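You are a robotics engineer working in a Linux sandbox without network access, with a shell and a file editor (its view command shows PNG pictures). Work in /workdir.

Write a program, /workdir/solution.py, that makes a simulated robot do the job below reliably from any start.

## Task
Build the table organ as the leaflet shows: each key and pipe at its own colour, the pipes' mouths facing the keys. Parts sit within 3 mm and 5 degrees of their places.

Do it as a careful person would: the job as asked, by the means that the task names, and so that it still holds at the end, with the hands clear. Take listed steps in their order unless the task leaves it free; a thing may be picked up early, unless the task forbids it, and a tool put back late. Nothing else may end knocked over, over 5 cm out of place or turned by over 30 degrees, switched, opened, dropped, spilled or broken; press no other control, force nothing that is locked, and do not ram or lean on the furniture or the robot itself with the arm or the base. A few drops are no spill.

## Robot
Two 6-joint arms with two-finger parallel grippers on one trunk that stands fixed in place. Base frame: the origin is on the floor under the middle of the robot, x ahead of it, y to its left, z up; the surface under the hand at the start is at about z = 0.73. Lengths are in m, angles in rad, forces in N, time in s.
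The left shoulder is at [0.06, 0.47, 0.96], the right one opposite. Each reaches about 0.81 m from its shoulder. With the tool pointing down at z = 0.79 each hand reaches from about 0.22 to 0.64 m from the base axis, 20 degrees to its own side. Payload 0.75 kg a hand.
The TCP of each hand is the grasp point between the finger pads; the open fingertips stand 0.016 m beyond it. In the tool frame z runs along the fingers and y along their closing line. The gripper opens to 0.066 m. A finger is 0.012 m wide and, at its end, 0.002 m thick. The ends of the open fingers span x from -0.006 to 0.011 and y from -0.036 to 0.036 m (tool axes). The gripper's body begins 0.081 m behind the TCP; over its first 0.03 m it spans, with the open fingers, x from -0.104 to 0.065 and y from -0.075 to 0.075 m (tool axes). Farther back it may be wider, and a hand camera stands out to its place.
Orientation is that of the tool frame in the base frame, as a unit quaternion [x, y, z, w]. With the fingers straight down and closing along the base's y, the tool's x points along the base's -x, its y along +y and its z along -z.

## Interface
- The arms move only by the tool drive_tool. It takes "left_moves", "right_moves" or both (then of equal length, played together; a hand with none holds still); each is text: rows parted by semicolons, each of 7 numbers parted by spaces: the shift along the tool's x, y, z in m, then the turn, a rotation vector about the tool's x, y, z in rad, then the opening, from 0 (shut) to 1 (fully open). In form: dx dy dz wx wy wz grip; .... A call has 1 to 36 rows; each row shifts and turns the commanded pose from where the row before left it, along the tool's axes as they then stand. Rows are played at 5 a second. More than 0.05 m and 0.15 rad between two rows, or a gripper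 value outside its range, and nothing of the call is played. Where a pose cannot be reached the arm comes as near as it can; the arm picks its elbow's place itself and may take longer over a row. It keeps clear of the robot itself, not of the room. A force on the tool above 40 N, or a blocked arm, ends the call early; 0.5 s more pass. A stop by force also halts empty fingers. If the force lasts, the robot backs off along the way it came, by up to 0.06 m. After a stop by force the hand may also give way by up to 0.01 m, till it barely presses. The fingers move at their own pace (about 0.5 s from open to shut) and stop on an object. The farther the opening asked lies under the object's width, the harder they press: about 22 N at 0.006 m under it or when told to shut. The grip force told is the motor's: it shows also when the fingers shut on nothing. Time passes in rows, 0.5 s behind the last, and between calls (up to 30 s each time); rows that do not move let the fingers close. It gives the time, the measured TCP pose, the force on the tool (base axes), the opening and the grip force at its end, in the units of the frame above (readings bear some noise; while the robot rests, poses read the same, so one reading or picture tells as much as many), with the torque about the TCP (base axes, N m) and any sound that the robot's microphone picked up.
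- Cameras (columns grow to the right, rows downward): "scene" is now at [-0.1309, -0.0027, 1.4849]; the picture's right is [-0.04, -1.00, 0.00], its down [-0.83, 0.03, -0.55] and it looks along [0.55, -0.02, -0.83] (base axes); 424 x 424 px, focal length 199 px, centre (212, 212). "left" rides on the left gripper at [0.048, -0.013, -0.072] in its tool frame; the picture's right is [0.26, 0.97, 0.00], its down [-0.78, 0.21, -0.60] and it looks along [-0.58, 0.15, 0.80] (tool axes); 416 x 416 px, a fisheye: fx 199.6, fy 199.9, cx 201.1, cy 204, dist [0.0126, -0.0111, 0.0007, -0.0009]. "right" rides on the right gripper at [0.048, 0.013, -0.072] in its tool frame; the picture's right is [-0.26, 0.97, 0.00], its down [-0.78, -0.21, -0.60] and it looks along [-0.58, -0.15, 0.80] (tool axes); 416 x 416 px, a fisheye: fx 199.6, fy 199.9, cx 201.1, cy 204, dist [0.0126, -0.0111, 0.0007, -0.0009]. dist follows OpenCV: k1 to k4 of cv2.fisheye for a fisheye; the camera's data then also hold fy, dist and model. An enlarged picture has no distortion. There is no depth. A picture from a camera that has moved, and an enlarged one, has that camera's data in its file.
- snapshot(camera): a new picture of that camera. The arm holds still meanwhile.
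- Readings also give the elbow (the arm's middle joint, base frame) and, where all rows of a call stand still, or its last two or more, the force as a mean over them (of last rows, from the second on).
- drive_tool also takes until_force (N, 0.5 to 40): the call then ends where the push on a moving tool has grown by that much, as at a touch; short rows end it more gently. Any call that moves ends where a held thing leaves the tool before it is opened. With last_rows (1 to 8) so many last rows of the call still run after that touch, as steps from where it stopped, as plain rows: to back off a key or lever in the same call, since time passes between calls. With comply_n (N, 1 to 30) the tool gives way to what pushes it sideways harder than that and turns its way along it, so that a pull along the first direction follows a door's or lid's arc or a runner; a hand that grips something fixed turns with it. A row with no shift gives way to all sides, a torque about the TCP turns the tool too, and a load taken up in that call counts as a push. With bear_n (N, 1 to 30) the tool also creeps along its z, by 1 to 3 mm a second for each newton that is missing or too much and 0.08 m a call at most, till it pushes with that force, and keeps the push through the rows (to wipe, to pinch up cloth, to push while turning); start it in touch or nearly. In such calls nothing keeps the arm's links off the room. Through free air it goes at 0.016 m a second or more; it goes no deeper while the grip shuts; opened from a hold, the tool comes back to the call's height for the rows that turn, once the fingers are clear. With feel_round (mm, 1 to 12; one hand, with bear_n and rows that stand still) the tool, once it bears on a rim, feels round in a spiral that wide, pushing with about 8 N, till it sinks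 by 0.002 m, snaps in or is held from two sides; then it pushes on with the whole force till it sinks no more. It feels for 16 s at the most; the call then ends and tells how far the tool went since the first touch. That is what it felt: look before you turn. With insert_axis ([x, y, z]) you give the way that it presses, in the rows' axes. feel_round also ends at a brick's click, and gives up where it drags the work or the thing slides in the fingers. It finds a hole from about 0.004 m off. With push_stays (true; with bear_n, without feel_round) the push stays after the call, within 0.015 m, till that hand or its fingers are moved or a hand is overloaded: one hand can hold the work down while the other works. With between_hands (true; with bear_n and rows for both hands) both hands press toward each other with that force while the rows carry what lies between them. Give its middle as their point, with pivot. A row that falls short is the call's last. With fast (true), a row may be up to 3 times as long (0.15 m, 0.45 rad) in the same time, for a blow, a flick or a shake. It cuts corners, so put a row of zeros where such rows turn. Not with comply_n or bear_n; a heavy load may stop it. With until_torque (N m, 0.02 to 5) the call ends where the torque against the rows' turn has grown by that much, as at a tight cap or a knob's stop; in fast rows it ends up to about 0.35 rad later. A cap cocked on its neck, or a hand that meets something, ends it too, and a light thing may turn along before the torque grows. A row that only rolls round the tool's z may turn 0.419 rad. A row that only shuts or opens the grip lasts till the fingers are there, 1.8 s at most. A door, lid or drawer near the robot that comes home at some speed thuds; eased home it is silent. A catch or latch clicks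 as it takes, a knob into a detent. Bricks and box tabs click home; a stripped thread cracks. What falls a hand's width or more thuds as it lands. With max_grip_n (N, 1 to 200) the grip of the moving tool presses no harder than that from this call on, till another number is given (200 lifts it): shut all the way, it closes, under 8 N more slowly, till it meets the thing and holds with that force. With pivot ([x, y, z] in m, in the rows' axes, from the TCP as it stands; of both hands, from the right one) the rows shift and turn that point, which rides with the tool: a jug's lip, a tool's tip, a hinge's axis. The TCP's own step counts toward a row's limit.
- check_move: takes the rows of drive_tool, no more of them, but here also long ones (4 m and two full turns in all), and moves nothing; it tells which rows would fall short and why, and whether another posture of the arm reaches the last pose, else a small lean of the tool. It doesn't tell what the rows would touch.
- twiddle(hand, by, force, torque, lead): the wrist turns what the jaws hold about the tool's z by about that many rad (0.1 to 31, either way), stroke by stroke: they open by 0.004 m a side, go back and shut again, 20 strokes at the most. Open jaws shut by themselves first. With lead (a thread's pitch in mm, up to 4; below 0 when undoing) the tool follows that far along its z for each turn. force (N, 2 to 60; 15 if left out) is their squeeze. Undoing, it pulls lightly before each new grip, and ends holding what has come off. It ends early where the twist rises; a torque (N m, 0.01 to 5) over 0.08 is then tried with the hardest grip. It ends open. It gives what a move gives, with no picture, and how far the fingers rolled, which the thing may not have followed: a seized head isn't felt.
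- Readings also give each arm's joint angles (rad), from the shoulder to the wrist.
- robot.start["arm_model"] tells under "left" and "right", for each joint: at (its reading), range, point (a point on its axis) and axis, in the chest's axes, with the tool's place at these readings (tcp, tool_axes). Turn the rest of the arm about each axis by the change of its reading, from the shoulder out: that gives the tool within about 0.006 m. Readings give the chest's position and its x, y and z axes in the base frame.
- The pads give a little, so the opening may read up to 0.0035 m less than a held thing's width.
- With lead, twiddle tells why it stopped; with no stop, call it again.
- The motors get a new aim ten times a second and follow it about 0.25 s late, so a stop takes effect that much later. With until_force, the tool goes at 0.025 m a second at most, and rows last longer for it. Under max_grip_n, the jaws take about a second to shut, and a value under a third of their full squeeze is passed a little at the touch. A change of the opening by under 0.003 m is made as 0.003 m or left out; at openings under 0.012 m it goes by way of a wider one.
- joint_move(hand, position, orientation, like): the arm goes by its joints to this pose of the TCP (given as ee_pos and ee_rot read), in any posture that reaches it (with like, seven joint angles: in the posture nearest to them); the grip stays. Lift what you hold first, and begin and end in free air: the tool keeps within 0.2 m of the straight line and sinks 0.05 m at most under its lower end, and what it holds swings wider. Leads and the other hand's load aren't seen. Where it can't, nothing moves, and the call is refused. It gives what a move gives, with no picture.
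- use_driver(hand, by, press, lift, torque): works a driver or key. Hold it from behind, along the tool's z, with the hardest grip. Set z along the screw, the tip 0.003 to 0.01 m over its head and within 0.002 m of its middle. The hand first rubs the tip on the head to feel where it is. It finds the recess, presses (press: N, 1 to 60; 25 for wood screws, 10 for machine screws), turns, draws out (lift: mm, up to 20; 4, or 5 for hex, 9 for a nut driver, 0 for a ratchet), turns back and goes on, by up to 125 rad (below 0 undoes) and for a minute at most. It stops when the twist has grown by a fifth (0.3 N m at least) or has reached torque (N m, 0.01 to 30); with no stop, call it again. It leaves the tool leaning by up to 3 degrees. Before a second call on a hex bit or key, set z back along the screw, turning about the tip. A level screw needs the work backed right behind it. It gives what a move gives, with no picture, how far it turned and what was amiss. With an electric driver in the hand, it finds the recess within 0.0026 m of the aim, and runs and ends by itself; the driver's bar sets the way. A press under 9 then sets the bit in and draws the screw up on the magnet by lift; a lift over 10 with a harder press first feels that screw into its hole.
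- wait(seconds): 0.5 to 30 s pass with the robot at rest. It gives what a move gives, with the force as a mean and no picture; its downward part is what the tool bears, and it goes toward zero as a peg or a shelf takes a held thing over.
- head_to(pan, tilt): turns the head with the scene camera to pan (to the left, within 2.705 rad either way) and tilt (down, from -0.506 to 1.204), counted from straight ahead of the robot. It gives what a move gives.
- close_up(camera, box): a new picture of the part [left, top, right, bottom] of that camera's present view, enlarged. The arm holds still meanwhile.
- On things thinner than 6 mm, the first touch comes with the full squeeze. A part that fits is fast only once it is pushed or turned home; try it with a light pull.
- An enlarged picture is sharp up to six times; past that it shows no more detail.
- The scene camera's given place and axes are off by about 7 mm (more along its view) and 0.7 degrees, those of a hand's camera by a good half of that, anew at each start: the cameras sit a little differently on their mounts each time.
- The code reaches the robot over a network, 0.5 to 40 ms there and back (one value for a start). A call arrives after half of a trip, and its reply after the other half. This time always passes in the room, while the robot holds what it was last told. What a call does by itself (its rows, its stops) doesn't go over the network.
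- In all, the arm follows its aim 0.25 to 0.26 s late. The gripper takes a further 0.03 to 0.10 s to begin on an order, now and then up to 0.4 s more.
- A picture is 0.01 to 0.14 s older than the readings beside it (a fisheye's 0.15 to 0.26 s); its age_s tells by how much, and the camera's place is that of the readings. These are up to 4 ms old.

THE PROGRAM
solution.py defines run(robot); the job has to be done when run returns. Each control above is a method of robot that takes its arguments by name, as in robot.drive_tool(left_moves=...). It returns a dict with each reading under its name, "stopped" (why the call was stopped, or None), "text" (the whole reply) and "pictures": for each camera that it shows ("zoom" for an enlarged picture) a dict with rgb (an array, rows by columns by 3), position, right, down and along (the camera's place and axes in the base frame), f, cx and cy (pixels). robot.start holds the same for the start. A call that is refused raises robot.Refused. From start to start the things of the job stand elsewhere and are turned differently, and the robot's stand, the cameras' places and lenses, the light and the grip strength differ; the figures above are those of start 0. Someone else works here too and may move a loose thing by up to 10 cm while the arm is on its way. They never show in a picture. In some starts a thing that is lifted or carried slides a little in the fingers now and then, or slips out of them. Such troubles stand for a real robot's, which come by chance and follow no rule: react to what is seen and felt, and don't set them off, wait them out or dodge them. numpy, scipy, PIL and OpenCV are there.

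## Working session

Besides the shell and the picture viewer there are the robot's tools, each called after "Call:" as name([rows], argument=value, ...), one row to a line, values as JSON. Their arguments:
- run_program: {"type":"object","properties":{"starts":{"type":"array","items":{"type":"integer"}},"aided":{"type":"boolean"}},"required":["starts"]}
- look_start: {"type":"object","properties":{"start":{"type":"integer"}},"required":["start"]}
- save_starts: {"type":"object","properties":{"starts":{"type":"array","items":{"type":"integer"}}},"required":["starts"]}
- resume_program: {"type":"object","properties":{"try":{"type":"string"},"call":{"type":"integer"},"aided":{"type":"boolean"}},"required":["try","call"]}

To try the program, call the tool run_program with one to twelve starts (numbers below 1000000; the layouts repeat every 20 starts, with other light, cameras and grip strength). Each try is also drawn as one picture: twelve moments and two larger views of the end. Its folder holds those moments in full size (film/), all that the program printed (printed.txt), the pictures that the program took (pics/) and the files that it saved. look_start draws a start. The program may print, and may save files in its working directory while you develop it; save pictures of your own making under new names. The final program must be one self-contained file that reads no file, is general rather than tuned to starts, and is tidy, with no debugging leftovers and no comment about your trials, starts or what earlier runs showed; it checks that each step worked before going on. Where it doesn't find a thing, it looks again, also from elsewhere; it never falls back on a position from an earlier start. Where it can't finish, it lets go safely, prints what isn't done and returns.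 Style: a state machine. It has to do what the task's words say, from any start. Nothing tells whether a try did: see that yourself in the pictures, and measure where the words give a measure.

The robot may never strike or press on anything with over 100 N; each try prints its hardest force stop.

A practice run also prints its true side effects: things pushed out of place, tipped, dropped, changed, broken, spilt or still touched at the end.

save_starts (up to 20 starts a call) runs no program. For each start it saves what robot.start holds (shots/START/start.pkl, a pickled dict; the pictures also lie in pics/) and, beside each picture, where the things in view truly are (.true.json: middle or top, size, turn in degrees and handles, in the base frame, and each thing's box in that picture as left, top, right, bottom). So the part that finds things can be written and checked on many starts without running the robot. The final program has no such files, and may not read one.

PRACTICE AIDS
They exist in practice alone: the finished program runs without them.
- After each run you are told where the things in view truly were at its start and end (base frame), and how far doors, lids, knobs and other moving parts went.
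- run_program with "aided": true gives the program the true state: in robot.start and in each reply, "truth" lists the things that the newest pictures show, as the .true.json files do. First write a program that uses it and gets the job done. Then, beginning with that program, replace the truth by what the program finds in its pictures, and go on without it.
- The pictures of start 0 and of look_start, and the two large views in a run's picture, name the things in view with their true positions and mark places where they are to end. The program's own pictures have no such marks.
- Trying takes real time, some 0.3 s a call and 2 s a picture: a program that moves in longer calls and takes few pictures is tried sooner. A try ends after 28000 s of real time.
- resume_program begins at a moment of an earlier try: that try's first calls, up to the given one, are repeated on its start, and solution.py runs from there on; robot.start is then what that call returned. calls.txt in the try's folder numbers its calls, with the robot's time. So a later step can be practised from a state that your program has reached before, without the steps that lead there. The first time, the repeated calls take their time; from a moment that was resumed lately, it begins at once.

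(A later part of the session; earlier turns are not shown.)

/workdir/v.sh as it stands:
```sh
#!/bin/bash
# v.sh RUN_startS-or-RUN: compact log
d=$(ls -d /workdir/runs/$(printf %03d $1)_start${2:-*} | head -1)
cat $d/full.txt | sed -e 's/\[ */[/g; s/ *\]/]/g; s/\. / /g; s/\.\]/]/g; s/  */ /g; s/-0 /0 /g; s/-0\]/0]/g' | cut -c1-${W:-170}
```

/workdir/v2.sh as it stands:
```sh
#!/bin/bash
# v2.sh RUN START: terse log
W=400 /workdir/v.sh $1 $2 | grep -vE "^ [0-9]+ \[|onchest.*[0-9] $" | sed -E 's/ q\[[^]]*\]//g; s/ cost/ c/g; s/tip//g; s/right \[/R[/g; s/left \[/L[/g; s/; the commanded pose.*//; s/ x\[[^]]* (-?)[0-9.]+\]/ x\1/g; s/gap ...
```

Call:
run_program(starts=[358,372,374,378,392,394,398,369,371,360,365,367])

```text
start 358: the program ran to its end; ended at 1861 s after 1620 calls; force stops 0; side effects: none; picture: runs/051_start358/film.png
truly, at the start (base frame, m): organ wind chest middle [0.529, -0.015, 0.769], turned -176.0 degrees; black key rail middle [0.215, 0.072, 0.748], turned -89.0 degrees; pipe rack board middle [0.302, -0.027, 0.75], turned -95.0 degrees; red organ key middle [0.549, -0.377, 0.738], turned 10.0 degrees; orange organ key middle [0.246, -0.388, 0.738], turned -117.0 degrees; yellow organ key middle [0.423, -0.531, 0.738], turned -125.0 degrees; green organ key middle [0.269, -0.292, 0.738], turned -134.0 degrees; teal organ key middle [0.313, -0.526, 0.738], turned 21.0 degrees; blue organ key middle [0.443, -0.394, 0.738], turned -73.0 degrees; purple organ key middle [0.392, -0.333, 0.738], turned 96.0 degrees; pink organ key middle [0.45, -0.236, 0.738], turned -125.0 degrees; red lipped organ pipe middle [0.548, 0.216, 0.841], turned -57.0 degrees; orange lipped organ pipe middle [0.5, 0.322, 0.833], turned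 -79.0 degrees; yellow lipped organ pipe middle [0.573, 0.163, 0.825], turned -60.0 degrees; green lipped organ pipe middle [0.524, 0.268, 0.821], turned -45.0 degrees; teal lipped organ pipe middle [0.459, 0.239, 0.815], turned -71.0 degrees
truly, at the end (base frame, m): organ wind chest middle [0.429, -0.018, 0.769], turned 169.0 degrees; black key rail middle [0.195, 0.072, 0.748], turned -90.0 degrees; pipe rack board middle [0.419, -0.074, 0.806], turned -11.0 degrees; red organ key middle [0.561, -0.002, 0.804], turned 169.0 degrees; orange organ key middle [0.526, 0.005, 0.804], turned 169.0 degrees; yellow organ key middle [0.49, 0.01, 0.804], turned 169.0 degrees; green organ key middle [0.455, 0.017, 0.804], turned 169.0 degrees; teal organ key middle [0.42, 0.025, 0.804], turned 166.0 degrees; blue organ key middle [0.383, 0.031, 0.804], turned 173.0 degrees; purple organ key middle [0.348, 0.037, 0.804], turned 169.0 degrees; pink organ key middle [0.313, 0.045, 0.804], turned 169.0 degrees; red lipped organ pipe middle [0.337, 0.325, 0.744], turned 139.0 degrees; orange lipped organ pipe middle [0.507, -0.089, 0.883], turned 170.0 degrees; yellow lipped organ pipe middle [0.472, -0.082, 0.875], turned 169.0 degrees; green lipped organ pipe middle [0.437, -0.075, 0.872], turned 170.0 degrees; teal lipped organ pipe middle [0.401, -0.069, 0.865], turned 169.0 degrees
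Setback: the left arm was stopped: stopped in row 6 (left hand): the held thing left the tool; the commanded pose is now the measured one.
Setback: no hand can reach the key rail.
Setback: no hand can reach the key rail.
Setback: no hand can reach the key rail.
Setback: no hand can reach the key rail.
Setback: no hand can reach the key rail.
Setback: no hand can reach the key rail.
Setback: no hand can reach the key rail.
Setback: no hand can reach the key rail.
Setback: the red pipe isn't in the hand as it should be.
Setback: the red pipe isn't in the hand as it should be.
Setback: the red pipe isn't in the hand as it should be.
Not in place: key rail, red pipe.

start 372: the program ran to its end; ended at 1304 s after 1356 calls; force stops 0; side effects: none; picture: runs/051_start372/film.png
truly, at the start (base frame, m): organ wind chest middle [0.526, -0.037, 0.769], turned -89.0 degrees; black key rail middle [0.318, 0.0, 0.748], turned -86.0 degrees; pipe rack board middle [0.38, 0.002, 0.75], turned -90.0 degrees; red organ key middle [0.542, -0.348, 0.738], turned -92.0 degrees; orange organ key middle [0.344, -0.412, 0.738], turned -69.0 degrees; yellow organ key middle [0.582, -0.556, 0.738], turned 53.0 degrees; green organ key middle [0.429, -0.282, 0.738], turned -50.0 degrees; teal organ key middle [0.463, -0.578, 0.738], turned 148.0 degrees; blue organ key middle [0.485, -0.47, 0.738], turned 147.0 degrees; purple organ key middle [0.357, -0.357, 0.738], turned -92.0 degrees; pink organ key middle [0.551, -0.278, 0.738], turned -96.0 degrees; red lipped organ pipe middle [0.604, 0.309, 0.841], turned -66.0 degrees; orange lipped organ pipe middle [0.571, 0.421, 0.833], turned -88.0 degrees; yellow lipped organ pipe middle [0.62, 0.253, 0.825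], turned -69.0 degrees; green lipped organ pipe middle [0.587, 0.364, 0.821], turned -54.0 degrees; teal lipped organ pipe middle [0.518, 0.345, 0.815], turned -80.0 degrees
truly, at the end (base frame, m): organ wind chest middle [0.526, -0.037, 0.769], turned -89.0 degrees; black key rail middle [0.518, -0.037, 0.805], turned -89.0 degrees; pipe rack board middle [0.582, -0.036, 0.806], turned -89.0 degrees; red organ key middle [0.484, 0.089, 0.804], turned -89.0 degrees; orange organ key middle [0.485, 0.051, 0.804], turned -89.0 degrees; yellow organ key middle [0.486, 0.017, 0.804], turned -90.0 degrees; green organ key middle [0.485, -0.019, 0.804], turned -89.0 degrees; teal organ key middle [0.487, -0.057, 0.804], turned -89.0 degrees; blue organ key middle [0.488, -0.091, 0.804], turned -89.0 degrees; purple organ key middle [0.488, -0.127, 0.804], turned -89.0 degrees; pink organ key middle [0.489, -0.163, 0.804], turned -89.0 degrees; red lipped organ pipe middle [0.579, 0.09, 0.891], turned -89.0 degrees; orange lipped organ pipe middle [0.579, 0.054, 0.883], turned -89.0 degrees; yellow lipped organ pipe middle [0.58, 0.018, 0.875], turned -89.0 degrees; green lipped organ pipe middle [0.581, -0.018, 0.872], turned -89.0 degrees; teal lipped organ pipe middle [0.581, -0.054, 0.865], turned -89.0 degrees
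Setback: the red key can't be taken to its place as it is held.
The organ is built.

start 374: the program ran to its end; ended at 1473 s after 1459 calls; force stops 0; side effects: none; picture: runs/051_start374/film.png
truly, at the start (base frame, m): organ wind chest middle [0.551, 0.0, 0.769], turned 156.0 degrees; black key rail middle [0.24, 0.034, 0.748], turned -92.0 degrees; pipe rack board middle [0.299, -0.08, 0.75], turned -92.0 degrees; red organ key middle [0.464, -0.342, 0.738], turned -96.0 degrees; orange organ key middle [0.25, -0.441, 0.738], turned 176.0 degrees; yellow organ key middle [0.457, -0.453, 0.738], turned 95.0 degrees; green organ key middle [0.275, -0.28, 0.738], turned -84.0 degrees; teal organ key middle [0.441, -0.534, 0.738], turned 73.0 degrees; blue organ key middle [0.432, -0.397, 0.738], turned -89.0 degrees; purple organ key middle [0.246, -0.326, 0.738], turned -91.0 degrees; pink organ key middle [0.375, -0.218, 0.738], turned -30.0 degrees; red lipped organ pipe middle [0.402, 0.3, 0.841], turned -70.0 degrees; orange lipped organ pipe middle [0.377, 0.414, 0.833], turned -92.0 degrees; yellow lipped organ pipe middle [0.414, 0.244, 0.825], turned -73.0 degrees; green lipped organ pipe middle [0.39, 0.357, 0.821], turned -58.0 degrees; teal lipped organ pipe middle [0.319, 0.343, 0.815], turned -84.0 degrees
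truly, at the end (base frame, m): organ wind chest middle [0.476, 0.023, 0.769], turned 163.0 degrees; black key rail middle [0.479, 0.031, 0.805], turned -17.0 degrees; pipe rack board middle [0.459, -0.03, 0.806], turned -17.0 degrees; red organ key middle [0.609, 0.024, 0.804], turned 163.0 degrees; orange organ key middle [0.573, 0.034, 0.804], turned 163.0 degrees; yellow organ key middle [0.54, 0.046, 0.804], turned 163.0 degrees; green organ key middle [0.505, 0.056, 0.804], turned 163.0 degrees; teal organ key middle [0.471, 0.067, 0.804], turned 163.0 degrees; blue organ key middle [0.437, 0.077, 0.804], turned 163.0 degrees; purple organ key middle [0.402, 0.089, 0.804], turned 163.0 degrees; pink organ key middle [0.368, 0.098, 0.804], turned 163.0 degrees; red lipped organ pipe middle [0.58, -0.066, 0.891], turned 163.0 degrees; orange lipped organ pipe middle [0.546, -0.056, 0.883], turned 163.0 degrees; yellow lipped organ pipe middle [0.511, -0.045, 0.875], turned 163.0 degrees; green lipped organ pipe middle [0.478, -0.034, 0.872], turned 163.0 degrees; teal lipped organ pipe middle [0.443, -0.024, 0.865], turned 163.0 degrees
Setback: the red key can't be taken to its place as it is held.
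Setback: the pink key isn't where it was.
The organ is built.

start 378: the program ran to its end; ended at 1549 s after 1491 calls; force stops 0; side effects: none; picture: runs/051_start378/film.png
truly, at the start (base frame, m): organ wind chest middle [0.529, -0.015, 0.769], turned -177.0 degrees; black key rail middle [0.215, 0.072, 0.748], turned -89.0 degrees; pipe rack board middle [0.302, -0.027, 0.75], turned -95.0 degrees; red organ key middle [0.549, -0.377, 0.738], turned 10.0 degrees; orange organ key middle [0.246, -0.388, 0.738], turned -117.0 degrees; yellow organ key middle [0.423, -0.531, 0.738], turned -125.0 degrees; green organ key middle [0.269, -0.292, 0.738], turned -134.0 degrees; teal organ key middle [0.313, -0.526, 0.738], turned 21.0 degrees; blue organ key middle [0.443, -0.394, 0.738], turned -73.0 degrees; purple organ key middle [0.392, -0.334, 0.738], turned 96.0 degrees; pink organ key middle [0.45, -0.236, 0.738], turned -125.0 degrees; red lipped organ pipe middle [0.548, 0.215, 0.841], turned -57.0 degrees; orange lipped organ pipe middle [0.5, 0.321, 0.833], turned -79.0 degrees; yellow lipped organ pipe middle [0.573, 0.163, 0.825], turned -60.0 degrees; green lipped organ pipe middle [0.524, 0.268, 0.821], turned -45.0 degrees; teal lipped organ pipe middle [0.459, 0.239, 0.815], turned -71.0 degrees
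truly, at the end (base frame, m): organ wind chest middle [0.43, -0.018, 0.769], turned 169.0 degrees; black key rail middle [0.432, -0.01, 0.805], turned -11.0 degrees; pipe rack board middle [0.42, -0.073, 0.806], turned 169.0 degrees; red organ key middle [0.562, -0.002, 0.804], turned 169.0 degrees; orange organ key middle [0.526, 0.005, 0.804], turned 169.0 degrees; yellow organ key middle [0.491, 0.011, 0.804], turned 169.0 degrees; green organ key middle [0.455, 0.018, 0.804], turned 169.0 degrees; teal organ key middle [0.419, 0.025, 0.804], turned 169.0 degrees; blue organ key middle [0.385, 0.031, 0.804], turned 169.0 degrees; purple organ key middle [0.35, 0.037, 0.804], turned 169.0 degrees; pink organ key middle [0.313, 0.044, 0.804], turned 169.0 degrees; red lipped organ pipe middle [0.544, -0.095, 0.891], turned 169.0 degrees; orange lipped organ pipe middle [0.509, -0.088, 0.883], turned 169.0 degrees; yellow lipped organ pipe middle [0.473, -0.082, 0.875], turned 169.0 degrees; green lipped organ pipe middle [0.438, -0.075, 0.872], turned 170.0 degrees; teal lipped organ pipe middle [0.403, -0.069, 0.865], turned 169.0 degrees
Setback: the right arm was stopped: stopped in row 8 (right hand): the held thing left the tool; the commanded pose is now the measured one.
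Setback: the teal key doesn't sit right.
Setback: the red pipe doesn't sit right.
Setback: the orange pipe doesn't sit right.
The organ is built.

start 392: the program ran to its end; ended at 1368 s after 1449 calls; force stops 0; side effects: none; picture: runs/051_start392/film.png
truly, at the start (base frame, m): organ wind chest middle [0.526, -0.037, 0.769], turned -89.0 degrees; black key rail middle [0.318, 0.0, 0.748], turned -86.0 degrees; pipe rack board middle [0.38, 0.002, 0.75], turned -90.0 degrees; red organ key middle [0.542, -0.348, 0.738], turned -92.0 degrees; orange organ key middle [0.344, -0.412, 0.738], turned -69.0 degrees; yellow organ key middle [0.582, -0.556, 0.738], turned 53.0 degrees; green organ key middle [0.429, -0.282, 0.738], turned -50.0 degrees; teal organ key middle [0.463, -0.578, 0.738], turned 148.0 degrees; blue organ key middle [0.485, -0.47, 0.738], turned 147.0 degrees; purple organ key middle [0.357, -0.357, 0.738], turned -92.0 degrees; pink organ key middle [0.551, -0.278, 0.738], turned -96.0 degrees; red lipped organ pipe middle [0.604, 0.309, 0.841], turned -66.0 degrees; orange lipped organ pipe middle [0.571, 0.421, 0.833], turned -88.0 degrees; yellow lipped organ pipe middle [0.62, 0.253, 0.825], turned -69.0 degrees; green lipped organ pipe middle [0.587, 0.364, 0.821], turned -54.0 degrees; teal lipped organ pipe middle [0.518, 0.345, 0.815], turned -80.0 degrees
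truly, at the end (base frame, m): organ wind chest middle [0.526, -0.037, 0.769], turned -89.0 degrees; black key rail middle [0.518, -0.037, 0.805], turned -89.0 degrees; pipe rack board middle [0.582, -0.035, 0.806], turned -89.0 degrees; red organ key middle [0.483, 0.088, 0.804], turned -89.0 degrees; orange organ key middle [0.484, 0.053, 0.804], turned -89.0 degrees; yellow organ key middle [0.484, 0.017, 0.804], turned -90.0 degrees; green organ key middle [0.485, -0.02, 0.804], turned -89.0 degrees; teal organ key middle [0.486, -0.057, 0.804], turned -89.0 degrees; blue organ key middle [0.488, -0.091, 0.804], turned -89.0 degrees; purple organ key middle [0.487, -0.128, 0.804], turned -89.0 degrees; pink organ key middle [0.489, -0.163, 0.804], turned -89.0 degrees; red lipped organ pipe middle [0.578, 0.09, 0.891], turned -89.0 degrees; orange lipped organ pipe middle [0.578, 0.055, 0.883], turned -90.0 degrees; yellow lipped organ pipe middle [0.58, 0.018, 0.875], turned -89.0 degrees; green lipped organ pipe middle [0.58, -0.018, 0.872], turned -89.0 degrees; teal lipped organ pipe middle [0.581, -0.054, 0.865], turned -89.0 degrees
Setback: the red key isn't where it was.
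Setback: the red pipe doesn't sit right.
Setback: the orange pipe doesn't sit right.
Setback: the red pipe doesn't sit right.
The organ is built.

start 394: the program ran to its end; ended at 1626 s after 1597 calls; force stops 1, the hardest at 53 N; side effects: none; picture: runs/051_start394/film.png
truly, at the start (base frame, m): organ wind chest middle [0.551, 0.0, 0.769], turned 156.0 degrees; black key rail middle [0.24, 0.034, 0.748], turned -92.0 degrees; pipe rack board middle [0.299, -0.08, 0.75], turned -92.0 degrees; red organ key middle [0.464, -0.342, 0.738], turned -96.0 degrees; orange organ key middle [0.25, -0.441, 0.738], turned 176.0 degrees; yellow organ key middle [0.457, -0.453, 0.738], turned 95.0 degrees; green organ key middle [0.275, -0.28, 0.738], turned -84.0 degrees; teal organ key middle [0.441, -0.534, 0.738], turned 73.0 degrees; blue organ key middle [0.432, -0.397, 0.738], turned -89.0 degrees; purple organ key middle [0.246, -0.326, 0.738], turned -91.0 degrees; pink organ key middle [0.375, -0.218, 0.738], turned -30.0 degrees; red lipped organ pipe middle [0.402, 0.3, 0.841], turned -70.0 degrees; orange lipped organ pipe middle [0.377, 0.414, 0.833], turned -92.0 degrees; yellow lipped organ pipe middle [0.414, 0.244, 0.825], turned -73.0 degrees; green lipped organ pipe middle [0.39, 0.357, 0.821], turned -58.0 degrees; teal lipped organ pipe middle [0.319, 0.343, 0.815], turned -84.0 degrees
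truly, at the end (base frame, m): organ wind chest middle [0.479, 0.023, 0.769], turned 163.0 degrees; black key rail middle [0.481, 0.03, 0.805], turned 163.0 degrees; pipe rack board middle [0.463, -0.031, 0.806], turned -17.0 degrees; red organ key middle [0.612, 0.024, 0.804], turned 163.0 degrees; orange organ key middle [0.577, 0.035, 0.804], turned 163.0 degrees; yellow organ key middle [0.543, 0.045, 0.804], turned 162.0 degrees; green organ key middle [0.509, 0.055, 0.804], turned 163.0 degrees; teal organ key middle [0.474, 0.067, 0.804], turned 163.0 degrees; blue organ key middle [0.44, 0.077, 0.804], turned 163.0 degrees; purple organ key middle [0.406, 0.088, 0.804], turned 163.0 degrees; pink organ key middle [0.37, 0.097, 0.804], turned 164.0 degrees; red lipped organ pipe middle [0.584, -0.067, 0.891], turned 163.0 degrees; orange lipped organ pipe middle [0.549, -0.056, 0.883], turned 163.0 degrees; yellow lipped organ pipe middle [0.515, -0.045, 0.875], turned 163.0 degrees; green lipped organ pipe middle [0.481, -0.034, 0.872], turned 163.0 degrees; teal lipped organ pipe middle [0.446, -0.024, 0.865], turned 163.0 degrees
Setback: the left arm fell short.
Setback: the red key can't be taken to its place as it is held.
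Setback: the right arm was stopped: stopped (right hand): the force on the tool passed its limit at 53 N (the readings are from after the stop); the c
Setback: the right arm was stopped: stopped in row 7 (right hand): the held thing left the tool; the commanded pose is now the measured one.
Setback: the orange pipe doesn't sit right.
The organ is built.

start 398: the program ran to its end; ended at 1424 s after 1311 calls; force stops 0; side effects: none; picture: runs/051_start398/film.png
truly, at the start (base frame, m): organ wind chest middle [0.529, -0.015, 0.769], turned -177.0 degrees; black key rail middle [0.215, 0.072, 0.748], turned -89.0 degrees; pipe rack board middle [0.302, -0.027, 0.75], turned -95.0 degrees; red organ key middle [0.549, -0.377, 0.738], turned 10.0 degrees; orange organ key middle [0.246, -0.388, 0.738], turned -117.0 degrees; yellow organ key middle [0.423, -0.531, 0.738], turned -125.0 degrees; green organ key middle [0.269, -0.292, 0.738], turned -134.0 degrees; teal organ key middle [0.313, -0.526, 0.738], turned 21.0 degrees; blue organ key middle [0.443, -0.394, 0.738], turned -73.0 degrees; purple organ key middle [0.392, -0.334, 0.738], turned 96.0 degrees; pink organ key middle [0.45, -0.236, 0.738], turned -125.0 degrees; red lipped organ pipe middle [0.548, 0.215, 0.841], turned -57.0 degrees; orange lipped organ pipe middle [0.5, 0.321, 0.833], turned -79.0 degrees; yellow lipped organ pipe middle [0.573, 0.163, 0.825], turned -60.0 degrees; green lipped organ pipe middle [0.524, 0.268, 0.821], turned -45.0 degrees; teal lipped organ pipe middle [0.459, 0.239, 0.815], turned -71.0 degrees
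truly, at the end (base frame, m): organ wind chest middle [0.43, -0.017, 0.769], turned 169.0 degrees; black key rail middle [0.431, -0.01, 0.805], turned 169.0 degrees; pipe rack board middle [0.42, -0.072, 0.806], turned -11.0 degrees; red organ key middle [0.562, -0.002, 0.804], turned 169.0 degrees; orange organ key middle [0.527, 0.005, 0.804], turned 169.0 degrees; yellow organ key middle [0.49, 0.013, 0.804], turned 169.0 degrees; green organ key middle [0.454, 0.018, 0.804], turned 169.0 degrees; teal organ key middle [0.421, 0.026, 0.804], turned 169.0 degrees; blue organ key middle [0.385, 0.033, 0.804], turned 168.0 degrees; purple organ key middle [0.349, 0.04, 0.804], turned 170.0 degrees; pink organ key middle [0.314, 0.046, 0.804], turned 169.0 degrees; red lipped organ pipe middle [0.544, -0.094, 0.891], turned 169.0 degrees; orange lipped organ pipe middle [0.508, -0.088, 0.883], turned 169.0 degrees; yellow lipped organ pipe middle [0.473, -0.082, 0.875], turned 169.0 degrees; green lipped organ pipe middle [0.438, -0.074, 0.872], turned 169.0 degrees; teal lipped organ pipe middle [0.402, -0.067, 0.865], turned 170.0 degrees
The organ is built.

start 369: the program ran to its end; ended at 1656 s after 1513 calls; force stops 0; side effects: none; picture: runs/051_start369/film.png
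truly, at the start (base frame, m): organ wind chest middle [0.617, -0.064, 0.769], turned 8.0 degrees; black key rail middle [0.315, -0.192, 0.748], turned -95.0 degrees; pipe rack board middle [0.398, -0.116, 0.75], turned -91.0 degrees; red organ key middle [0.632, -0.419, 0.738], turned -69.0 degrees; orange organ key middle [0.369, -0.506, 0.738], turned 97.0 degrees; yellow organ key middle [0.612, -0.662, 0.738], turned 167.0 degrees; green organ key middle [0.354, -0.396, 0.738], turned -73.0 degrees; teal organ key middle [0.376, -0.577, 0.738], turned 57.0 degrees; blue organ key middle [0.516, -0.585, 0.738], turned -36.0 degrees; purple organ key middle [0.43, -0.452, 0.738], turned -93.0 degrees; pink organ key middle [0.607, -0.278, 0.738], turned 90.0 degrees; red lipped organ pipe middle [0.545, 0.199, 0.841], turned -73.0 degrees; orange lipped organ pipe middle [0.527, 0.315, 0.833], turned -95.0 degrees; yellow lipped organ pipe middle [0.553, 0.142, 0.825], turned -76.0 degrees; green lipped organ pipe middle [0.536, 0.256, 0.821], turned -61.0 degrees; teal lipped organ pipe middle [0.465, 0.246, 0.815], turned -87.0 degrees
truly, at the end (base frame, m): organ wind chest middle [0.438, -0.033, 0.769], turned 1.0 degrees; black key rail middle [0.438, -0.041, 0.805], turned 1.0 degrees; pipe rack board middle [0.438, 0.023, 0.806], turned 1.0 degrees; red organ key middle [0.313, -0.075, 0.804], turned 1.0 degrees; orange organ key middle [0.35, -0.074, 0.804], turned 1.0 degrees; yellow organ key middle [0.384, -0.075, 0.804], turned 1.0 degrees; green organ key middle [0.421, -0.074, 0.804], turned 1.0 degrees; teal organ key middle [0.457, -0.073, 0.804], turned 1.0 degrees; blue organ key middle [0.494, -0.071, 0.804], turned 2.0 degrees; purple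 organ key middle [0.529, -0.071, 0.804], turned 1.0 degrees; pink organ key middle [0.566, -0.071, 0.804], turned 1.0 degrees; red lipped organ pipe middle [0.311, 0.019, 0.891], turned 1.0 degrees; orange lipped organ pipe middle [0.348, 0.02, 0.883], turned 1.0 degrees; yellow lipped organ pipe middle [0.383, 0.021, 0.875], turned 1.0 degrees; green lipped organ pipe middle [0.419, 0.021, 0.872], turned 1.0 degrees; teal lipped organ pipe middle [0.456, 0.022, 0.865], turned 2.0 degrees
Setback: the pink key can't be taken to its place as it is held.
Setback: the red pipe doesn't sit right.
Setback: the orange pipe doesn't sit right.
The organ is built.

start 371: the program ran to its end; ended at 1678 s after 1688 calls; force stops 0; side effects: none; picture: runs/051_start371/film.png
truly, at the start (base frame, m): organ wind chest middle [0.545, 0.056, 0.769], turned -92.0 degrees; black key rail middle [0.3, 0.068, 0.748], turned -90.0 degrees; pipe rack board middle [0.391, 0.055, 0.75], turned -87.0 degrees; red organ key middle [0.556, -0.237, 0.738], turned -89.0 degrees; orange organ key middle [0.381, -0.287, 0.738], turned -85.0 degrees; yellow organ key middle [0.507, -0.414, 0.738], turned 50.0 degrees; green organ key middle [0.429, -0.174, 0.738], turned 118.0 degrees; teal organ key middle [0.348, -0.392, 0.738], turned 169.0 degrees; blue organ key middle [0.492, -0.339, 0.738], turned -98.0 degrees; purple organ key middle [0.425, -0.242, 0.738], turned -83.0 degrees; pink organ key middle [0.568, -0.175, 0.738], turned -75.0 degrees; red lipped organ pipe middle [0.474, 0.353, 0.841], turned -105.0 degrees; orange lipped organ pipe middle [0.52, 0.46, 0.833], turned -127.0 degrees; yellow lipped organ pipe middle [0.451, 0.3, 0.825],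 turned -108.0 degrees; green lipped organ pipe middle [0.497, 0.406, 0.821], turned -93.0 degrees; teal lipped organ pipe middle [0.431, 0.435, 0.815], turned -119.0 degrees
truly, at the end (base frame, m): organ wind chest middle [0.524, 0.052, 0.769], turned -100.0 degrees; black key rail middle [0.516, 0.053, 0.805], turned 80.0 degrees; pipe rack board middle [0.579, 0.042, 0.806], turned -99.0 degrees; red organ key middle [0.506, 0.183, 0.804], turned -100.0 degrees; orange organ key middle [0.499, 0.147, 0.804], turned -100.0 degrees; yellow organ key middle [0.493, 0.111, 0.804], turned -100.0 degrees; green organ key middle [0.487, 0.077, 0.804], turned -100.0 degrees; teal organ key middle [0.481, 0.041, 0.804], turned -100.0 degrees; blue organ key middle [0.476, 0.004, 0.804], turned -99.0 degrees; purple organ key middle [0.47, -0.031, 0.804], turned -100.0 degrees; pink organ key middle [0.464, -0.066, 0.804], turned -100.0 degrees; red lipped organ pipe middle [0.598, 0.167, 0.891], turned -100.0 degrees; orange lipped organ pipe middle [0.592, 0.132, 0.883], turned -100.0 degrees; yellow lipped organ pipe middle [0.587, 0.096, 0.875], turned -99.0 degrees; green lipped organ pipe middle [0.581, 0.06, 0.872], turned -100.0 degrees; teal lipped organ pipe middle [0.574, 0.024, 0.865], turned -100.0 degrees
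Setback: the red key can't be taken to its place as it is held.
The organ is built.

start 360: the program ran to its end; ended at 1233 s after 1256 calls; force stops 0; side effects: none; picture: runs/051_start360/film.png
truly, at the start (base frame, m): organ wind chest middle [0.497, -0.026, 0.769], turned 87.0 degrees; black key rail middle [0.271, 0.009, 0.748], turned -91.0 degrees; pipe rack board middle [0.358, -0.001, 0.75], turned -95.0 degrees; red organ key middle [0.597, -0.286, 0.738], turned -168.0 degrees; orange organ key middle [0.373, -0.339, 0.738], turned -80.0 degrees; yellow organ key middle [0.498, -0.514, 0.738], turned -172.0 degrees; green organ key middle [0.317, -0.236, 0.738], turned -97.0 degrees; teal organ key middle [0.336, -0.468, 0.738], turned -174.0 degrees; blue organ key middle [0.466, -0.332, 0.738], turned 154.0 degrees; purple organ key middle [0.333, -0.287, 0.738], turned -88.0 degrees; pink organ key middle [0.488, -0.251, 0.738], turned -85.0 degrees; red lipped organ pipe middle [0.448, 0.271, 0.841], turned -81.0 degrees; orange lipped organ pipe middle [0.445, 0.388, 0.833], turned -103.0 degrees; yellow lipped organ pipe middle [0.45, 0.213, 0.825], turned -84.0 degrees; green lipped organ pipe middle [0.447, 0.329, 0.821], turned -69.0 degrees; teal lipped organ pipe middle [0.375, 0.328, 0.815], turned -95.0 degrees
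truly, at the end (base frame, m): organ wind chest middle [0.499, -0.024, 0.769], turned 87.0 degrees; black key rail middle [0.507, -0.024, 0.805], turned -93.0 degrees; pipe rack board middle [0.443, -0.022, 0.806], turned -93.0 degrees; red organ key middle [0.533, -0.152, 0.804], turned 87.0 degrees; orange organ key middle [0.535, -0.117, 0.804], turned 87.0 degrees; yellow organ key middle [0.536, -0.08, 0.804], turned 87.0 degrees; green organ key middle [0.538, -0.044, 0.804], turned 87.0 degrees; teal organ key middle [0.54, -0.008, 0.804], turned 87.0 degrees; blue organ key middle [0.541, 0.027, 0.804], turned 88.0 degrees; purple organ key middle [0.543, 0.064, 0.804], turned 87.0 degrees; pink organ key middle [0.544, 0.1, 0.804], turned 88.0 degrees; red lipped organ pipe middle [0.439, -0.147, 0.891], turned 88.0 degrees; orange lipped organ pipe middle [0.44, -0.112, 0.883], turned 87.0 degrees; yellow lipped organ pipe middle [0.442, -0.076, 0.875], turned 87.0 degrees; green lipped organ pipe middle [0.444, -0.04, 0.872], turned 87.0 degrees; teal lipped organ pipe middle [0.446, -0.004, 0.865], turned 87.0 degrees
Setback: the green key isn't where it was.
Setback: the right arm was stopped: stopped in row 7 (right hand): the held thing left the tool; the commanded pose is now the measured one.
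The organ is built.

start 365: the program ran to its end; ended at 1244 s after 1279 calls; force stops 0; side effects: none; picture: runs/051_start365/film.png
truly, at the start (base frame, m): organ wind chest middle [0.493, -0.05, 0.769], turned -90.0 degrees; black key rail middle [0.265, -0.043, 0.748], turned -96.0 degrees; pipe rack board middle [0.352, -0.054, 0.75], turned -98.0 degrees; red organ key middle [0.494, -0.343, 0.738], turned -112.0 degrees; orange organ key middle [0.376, -0.391, 0.738], turned -99.0 degrees; yellow organ key middle [0.425, -0.525, 0.738], turned -41.0 degrees; green organ key middle [0.359, -0.256, 0.738], turned 88.0 degrees; teal organ key middle [0.283, -0.375, 0.738], turned -8.0 degrees; blue organ key middle [0.49, -0.452, 0.738], turned 179.0 degrees; purple organ key middle [0.369, -0.327, 0.738], turned -97.0 degrees; pink organ key middle [0.469, -0.266, 0.738], turned 78.0 degrees; red lipped organ pipe middle [0.455, 0.23, 0.841], turned -88.0 degrees; orange lipped organ pipe middle [0.467, 0.346, 0.833], turned -110.0 degrees; yellow lipped organ pipe middle [0.449, 0.172, 0.825], turned -91.0 degrees; green lipped organ pipe middle [0.461, 0.288, 0.821], turned -76.0 degrees; teal lipped organ pipe middle [0.389, 0.295, 0.815], turned -102.0 degrees
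truly, at the end (base frame, m): organ wind chest middle [0.493, -0.05, 0.769], turned -90.0 degrees; black key rail middle [0.486, -0.051, 0.805], turned 90.0 degrees; pipe rack board middle [0.55, -0.051, 0.806], turned -90.0 degrees; red organ key middle [0.453, 0.076, 0.804], turned -90.0 degrees; orange organ key middle [0.452, 0.039, 0.804], turned -91.0 degrees; yellow organ key middle [0.452, 0.003, 0.804], turned -90.0 degrees; green organ key middle [0.454, -0.032, 0.804], turned -90.0 degrees; teal organ key middle [0.453, -0.069, 0.804], turned -90.0 degrees; blue organ key middle [0.454, -0.105, 0.804], turned -90.0 degrees; purple organ key middle [0.453, -0.14, 0.804], turned -90.0 degrees; pink organ key middle [0.453, -0.177, 0.804], turned -90.0 degrees; red lipped organ pipe middle [0.548, 0.076, 0.891], turned -90.0 degrees; orange lipped organ pipe middle [0.548, 0.039, 0.883], turned -90.0 degrees; yellow lipped organ pipe middle [0.548, 0.004, 0.875], turned -90.0 degrees; green lipped organ pipe middle [0.548, -0.032, 0.872], turned -90.0 degrees; teal lipped organ pipe middle [0.548, -0.068, 0.865], turned -90.0 degrees
Setback: the orange key doesn't go in.
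Setback: the orange key doesn't go in.
The organ is built.

start 367: the program ran to its end; ended at 1288 s after 1342 calls; force stops 0; side effects: none; picture: runs/051_start367/film.png
truly, at the start (base frame, m): organ wind chest middle [0.507, -0.026, 0.769], turned -90.0 degrees; black key rail middle [0.269, -0.088, 0.748], turned -92.0 degrees; pipe rack board middle [0.333, 0.051, 0.75], turned -92.0 degrees; red organ key middle [0.539, -0.341, 0.738], turned -73.0 degrees; orange organ key middle [0.335, -0.45, 0.738], turned -168.0 degrees; yellow organ key middle [0.471, -0.484, 0.738], turned -147.0 degrees; green organ key middle [0.355, -0.179, 0.738], turned -77.0 degrees; teal organ key middle [0.407, -0.467, 0.738], turned 6.0 degrees; blue organ key middle [0.361, -0.283, 0.738], turned -112.0 degrees; purple organ key middle [0.414, -0.363, 0.738], turned -97.0 degrees; pink organ key middle [0.541, -0.261, 0.738], turned -93.0 degrees; red lipped organ pipe middle [0.558, 0.262, 0.841], turned -92.0 degrees; orange lipped organ pipe middle [0.579, 0.377, 0.833], turned -114.0 degrees; yellow lipped organ pipe middle [0.547, 0.205, 0.825], turned -95.0 degrees; green lipped organ pipe middle [0.568, 0.319, 0.821], turned -80.0 degrees; teal lipped organ pipe middle [0.497, 0.332, 0.815], turned -106.0 degrees
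truly, at the end (base frame, m): organ wind chest middle [0.507, -0.026, 0.769], turned -90.0 degrees; black key rail middle [0.499, -0.026, 0.805], turned 90.0 degrees; pipe rack board middle [0.563, -0.027, 0.806], turned -90.0 degrees; red organ key middle [0.467, 0.1, 0.804], turned -90.0 degrees; orange organ key middle [0.466, 0.063, 0.804], turned -90.0 degrees; yellow organ key middle [0.467, 0.028, 0.804], turned -90.0 degrees; green organ key middle [0.467, -0.009, 0.804], turned -90.0 degrees; teal organ key middle [0.466, -0.045, 0.804], turned -90.0 degrees; blue organ key middle [0.467, -0.08, 0.804], turned -90.0 degrees; purple organ key middle [0.467, -0.117, 0.804], turned -90.0 degrees; pink organ key middle [0.466, -0.153, 0.804], turned -90.0 degrees; red lipped organ pipe middle [0.561, 0.1, 0.891], turned -90.0 degrees; orange lipped organ pipe middle [0.561, 0.064, 0.883], turned -90.0 degrees; yellow lipped organ pipe middle [0.561, 0.028, 0.875], turned -90.0 degrees; green lipped organ pipe middle [0.562, -0.008, 0.872], turned -90.0 degrees; teal lipped organ pipe middle [0.562, -0.045, 0.865], turned -90.0 degrees
Setback: the red key can't be taken to its place as it is held.
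The organ is built.
```

```bash
cd /workdir && W=170 ./v2.sh 51 358 | grep -v nofit | grep -vE "key(:| R| L)|closed .* w(19|20)\.|^ next" | sed -n 1,110p
```

```text
survey [15] missing ['key rail'] chest [524.95 -19.58] -176.5
calibrated [67] [array([-16., -10., 6., 23., -21., 25]), array([-7., -1., -3., 23., -33., -20])] [array([-2.7, -4.1, -2.2, 1 , -1.5, -0.5]), array([-5.8, 0 , 6.9, 0.9, -2
survey [73] missing [] chest [536.67 -12.18] -176.4
pull [73] R[170 56 -7] z[0 0 -1] x g7 c0.18 [-110.99 2.15]
aside [73] key rail L[0 0 25] z[0 -0.2 -1] x g7 c1.13
 closed [87] w31.8
 STOPPED 88 drive_tool stopped in row 6 (left hand): the held thing left the tool
Setback: the left arm was stopped: stopped in row 6 (left hand): the held thing left the tool
 SLID 98 8mm 0.37/59 -> 0.43/69
 SLID 98 8mm 0.61/43 -> 0.79/60
survey [98] missing ['key rail'] chest [536.66 -12.2] -176.4
 found 105 key rail [158 -288 767] [-90 0 180] 1.00 [0 0]
looked [105] missing []
pull [105] R[170 56 -7] z[0 0 -1] x g7 c0.18 [-110.98 2.15]
aside [105] pipe rack L[0 0 28] z[0 0 -1] x g16 c0.00
 closed [119] w31.0
 set down [132] [319.79 323.46 822.09]
survey [139] missing [] chest [536.65 -12.17] -176.4
pull [139] R[170 56 -7] z[0 0 -1] x g7 c0.18 [-110.98 2.14]
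 closed [160] w10.4
survey [172] missing [] chest [436.4 -15.93] 169.4
 REFUSED 195 
 miss [473] [-0.7 -2.2 -3.9] along 3.9
 near 554 key rail facing 0.98
 examined key rail [0 0]
 SLID 554 35mm 0.43/67 -> 0.49/77
Setback: no hand can reach the key rail.
survey [563] missing ['key rail'] chest [436.37 -15.97] 169.4
 found 571 key rail [197 -297 767] [-89 0 180] 0.85 [0 0]
looked [571] missing []
 near 585 key rail facing 0.78
 examined key rail [0 0]
 SLID 585 44mm 0.24/40 -> 0.29/42
Setback: no hand can reach the key rail.
 SLID 594 8mm 0.72/51 -> 0.79/64
survey [594] missing ['key rail'] chest [436.36 -15.97] 169.4
 found 601 key rail [167 -345 730] [-90 0 0] 1.00 [0 0]
looked [601] missing []
 near 615 key rail facing 0.93
 examined key rail [0 0]
Setback: no hand can reach the key rail.
 SLID 624 6mm 0.73/51 -> 0.78/65
survey [624] missing ['key rail'] chest [436.37 -15.96] 169.4
 found 631 key rail [159 -296 767] [-90 0 180] 0.97 [0 0]
looked [631] missing []
 near 646 key rail facing 0.98
 examined key rail [0 0]
 SLID 646 55mm 0.27/43 -> 0.32/45
Setback: no hand can reach the key rail.
 SLID 656 13mm 0.71/49 -> 0.81/66
 SLID 656 123mm 0.43/75 -> 0.52/76
survey [656] missing ['key rail'] chest [436.37 -15.96] 169.4
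 found 664 key rail [168 -344 730] [-90 0 0] 1.00 [0 0]
looked [664] missing []
 near 679 key rail facing 0.93
 examined key rail [0 0]
 SLID 679 7mm 0.42/67 -> 0.48/76
Setback: no hand can reach the key rail.
survey [688] missing ['key rail'] chest [436.37 -15.97] 169.4
 found 695 key rail [159 -286 767] [90 0 -180] 1.00 [0 0]
looked [695] missing []
 near 710 key rail facing 0.98
 examined key rail [0 0]
Setback: no hand can reach the key rail.
survey [720] missing ['key rail'] chest [436.35 -15.98] 169.4
 found 727 key rail [159 -261 767] [-90 0 180] 0.97 [0 0]
looked [727] missing []
 near 742 key rail facing 0.98
 examined key rail [0 0]
Setback: no hand can reach the key rail.
survey [752] missing ['key rail'] chest [436.36 -15.96] 169.4
 found 771 key rail [201 -141 730] [-90 0 0] 0.96 [0 0]
looked [771] missing []
 near 784 key rail facing 0.62
 examined key rail [0 0]
Setback: no hand can reach the key rail.
survey [792] missing ['key rail'] chest [436.37 -15.96] 169.4
 found 799 key rail [160 -344 767] [90 0 180] 1.00 [0 0]
looked [799] missing []
[809 1004s] pipe rack: L[0 0 31] z[0.7 0 -0.7] x g16 c0.18
 closed [824] w31.2
[874 1061s] red pipe: L[0 0 192] z[0.3 0 -0.9] x- g16 c0.09
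 closed [889] w25.0
Setback: the red pipe isn't in the hand as it should be.
Setback: the red pipe isn't in the hand as it should be.
Setback: the red pipe isn't in the hand as it should be.
Setback: the red pipe isn't in the hand as it should be.
Setback: the red pipe isn't in the hand as it should be.
Setback: the red pipe isn't in the hand as it should be.
Setback: the red pipe isn't in the hand as it should be.
Setback: the red pipe isn't in the hand as it should be.
 TEXT 946 t: 1174.9 left_ee_pos: [0.4296, 0.4359, 0.817] left_ee_rot: [-0.266, 0.879, -0.167, -0.358] left_contact_force: [3.3, 1.1, 2.1] left_mean force: [2.62, 0.51, 1.
 set down [947] [457.44 463.33 852.03]
 found 953 red pipe [276 250 743] [139 90 0] 0.92 [0 0 0 -0.88]
survey [953] missing [] chest [436.45 -16.04] 169.4
[956 1181s] orange pipe: L[0 0 135] z[0 0.8 -0.6] x g16 c0.41
 closed [970] w24.2
 closed [995] w24.2
[1032 1267s] yellow pipe: L[0 0 160] z[0.3 0 -0.9] x g16 c0.12
 closed [1061] w23.4
 REFUSED 1066 
 closed [1089] w23.4
 REFUSED 1100 
[1128 1361s] green pipe: L[0 0 153] z[0.3 0 -0.9] x g16 c0.09
 closed [1148] w22.6
 REFUSED 1169 
 REFUSED 1170 
 REFUSED 1173 
 closed [1176] w22.6
 REFUSED 1187 
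```

View /workdir/runs/051_start358/film.png

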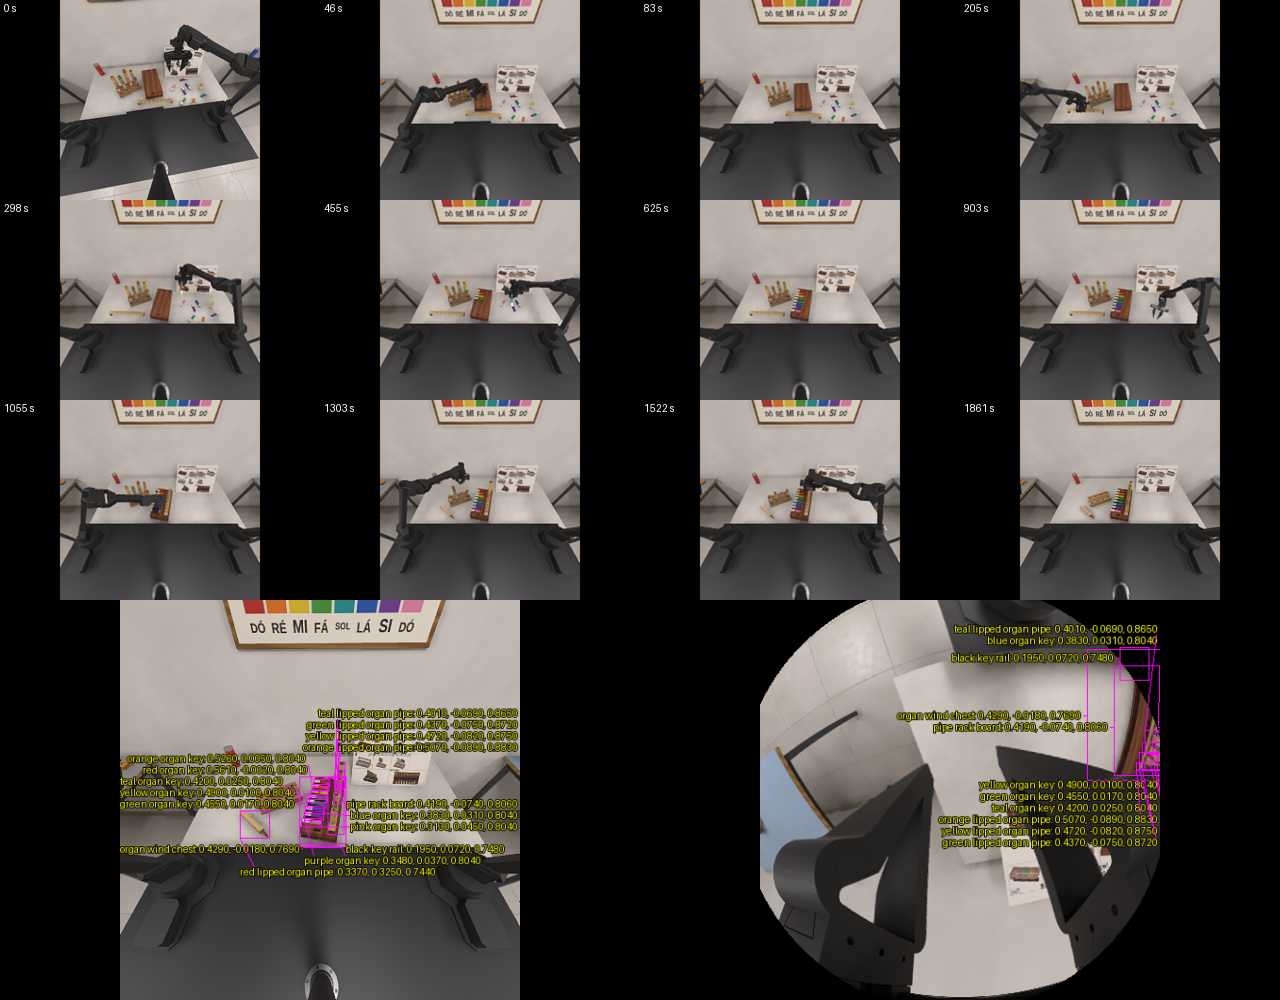

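```bash
cd /workdir && grep -n -A14 "^\[874" runs/051_start358/full.txt | cut -c1-170; awk '$1>=886 && $1<=950' runs/051_start358/calls.txt | awk '{printf "%s:%s ", $1,$NF}'; echo; awk '$1>=84 && $1<=106' runs/051_start358/calls.txt | awk '{printf "%s:%s ", $1,$NF}'; echo;  awk '$1>=563 && $1<=572' runs/051_start358/calls.txt | awk '{printf "%s:%s ", $1,$NF}'; echo; awk '$1>=752 && $1<=800' runs/051_start358/calls.txt | awk '{printf "%s:%s ", $1,$NF}'
```

```text
351:[874 1061s] red pipe: left tip[  0.   0. 192.] z[ 0.3  0.  -0.9] x[-0.9  0.  -0.3] q[ 0.4  0.5  1.2  0.2  1.1 -0.7] gap16 cost0.09
352-  closed [889] w25.0 off [-0.5 -0.1 -0.5 -0.   0.  -0.1]
353-  next [892] left tip[  0.  -0. 192.] z[ 0.3 -0.  -0.9] x[-0.9 -0.  -0.3] q[ 0.8  0.5  2.1 -0.5 -1.1 -0.2] gap14 cost0.40 | right tip[  0.   0. 153.] z[-0.9  0.  -0.4
354-Setback: the red pipe isn't in the hand as it should be.
355-  next [899] left tip[  0.  -0. 192.] z[ 0.3 -0.  -0.9] x[-0.9  0.  -0.3] q[ 1.2  0.5  1.5 -1.   0.8 -1.3] gap14 cost0.47 | right tip[  0.   0. 153.] z[ 0.  -1.  -0.2
356-   nofit 905 red pipe 0.33 59
357-Setback: the red pipe isn't in the hand as it should be.
358-  next [905] left tip[  0.   0. 192.] z[ 0.3 -0.  -0.9] x[-0.9  0.  -0.3] q[ 1.2  0.4  1.6 -1.1  0.8 -1.2] gap14 cost0.69 | right tip[  0.   5. 175.] z[ 0.  -1.  -0.2
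359-Setback: the red pipe isn't in the hand as it should be.
360-  next [908] left tip[  0.   0. 192.] z[ 0.3 -0.  -0.9] x[-0.9  0.  -0.3] q[ 1.2  0.5  1.6 -2.1  0.5  1. ] gap14 cost0.51 | right tip[  0.   0. 153.] z[-1.   0.  -0.2
361-Setback: the red pipe isn't in the hand as it should be.
362-  next [912] left tip[  0.   0. 192.] z[ 0.3 -0.  -0.9] x[-0.9  0.  -0.3] q[ 0.7  0.7  1.6  1.9  1.  -2.4] gap14 cost1.02 | right tip[  0.   0. 153.] z[-0.9  0.  -0.4
363-Setback: the red pipe isn't in the hand as it should be.
364-  next [921] left tip[  0.   0. 192.] z[ 0.3 -0.  -0.9] x[-0.9  0.  -0.3] q[0.8 0.5 2.  2.4 0.8 1.7] gap14 cost1.08 | right tip[  0.   0. 153.] z[ 0.  -1.  -0.2] x[ 0
365-Setback: the red pipe isn't in the hand as it should be.
886:joint_move 887:wait 888:snapshot 889:drive_tool 890:drive_tool 891:wait 892:snapshot 893:joint_move 894:joint_move 895:joint_move 896:joint_move 897:joint_move 898:wait 899:snapshot 900:joint_move 901:joint_move 902:joint_move 903:joint_move 904:wait 905:snapshot 906:joint_move 907:wait 908:snapshot 909:joint_move 910:joint_move 911:wait 912:snapshot 913:joint_move 914:joint_move 915:joint_move 916:joint_move 917:joint_move 918:joint_move 919:joint_move 920:wait 921:snapshot 922:joint_move 923:joint_move 924:joint_move 925:joint_move 926:wait 927:snapshot 928:joint_move 929:joint_move 930:joint_move 931:wait 932:snapshot 933:joint_move 934:joint_move 935:joint_move 936:wait 937:snapshot 938:joint_move 939:joint_move 940:joint_move 941:joint_move 942:joint_move 943:joint_move 944:wait 945:drive_tool 946:drive_tool 947:drive_tool 948:joint_move 949:joint_move 950:wait 
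84:joint_move 85:wait 86:snapshot 87:drive_tool 88:drive_tool 89:wait 90:joint_move 91:joint_move 92:joint_move 93:joint_move 94:joint_move 95:wait 96:close_up 97:close_up 98:close_up 99:joint_move 100:joint_move 101:joint_move 102:joint_move 103:joint_move 104:wait 105:snapshot 106:joint_move 
563:close_up 564:joint_move 565:joint_move 566:joint_move 567:joint_move 568:joint_move 569:joint_move 570:wait 571:snapshot 572:close_up 
752:close_up 753:joint_move 754:joint_move 755:joint_move 756:joint_move 757:wait 758:snapshot 759:joint_move 760:joint_move 761:joint_move 762:joint_move 763:joint_move 764:joint_move 765:joint_move 766:wait 767:snapshot 768:joint_move 769:joint_move 770:wait 771:snapshot 772:wait 773:close_up 774:close_up 775:close_up 776:joint_move 777:joint_move 778:joint_move 779:joint_move 780:joint_move 781:joint_move 782:joint_move 783:wait 784:snapshot 785:joint_move 786:joint_move 787:joint_move 788:joint_move 789:wait 790:close_up 791:close_up 792:close_up 793:joint_move 794:joint_move 795:joint_move 796:joint_move 797:joint_move 798:wait 799:snapshot 800:joint_move 
```

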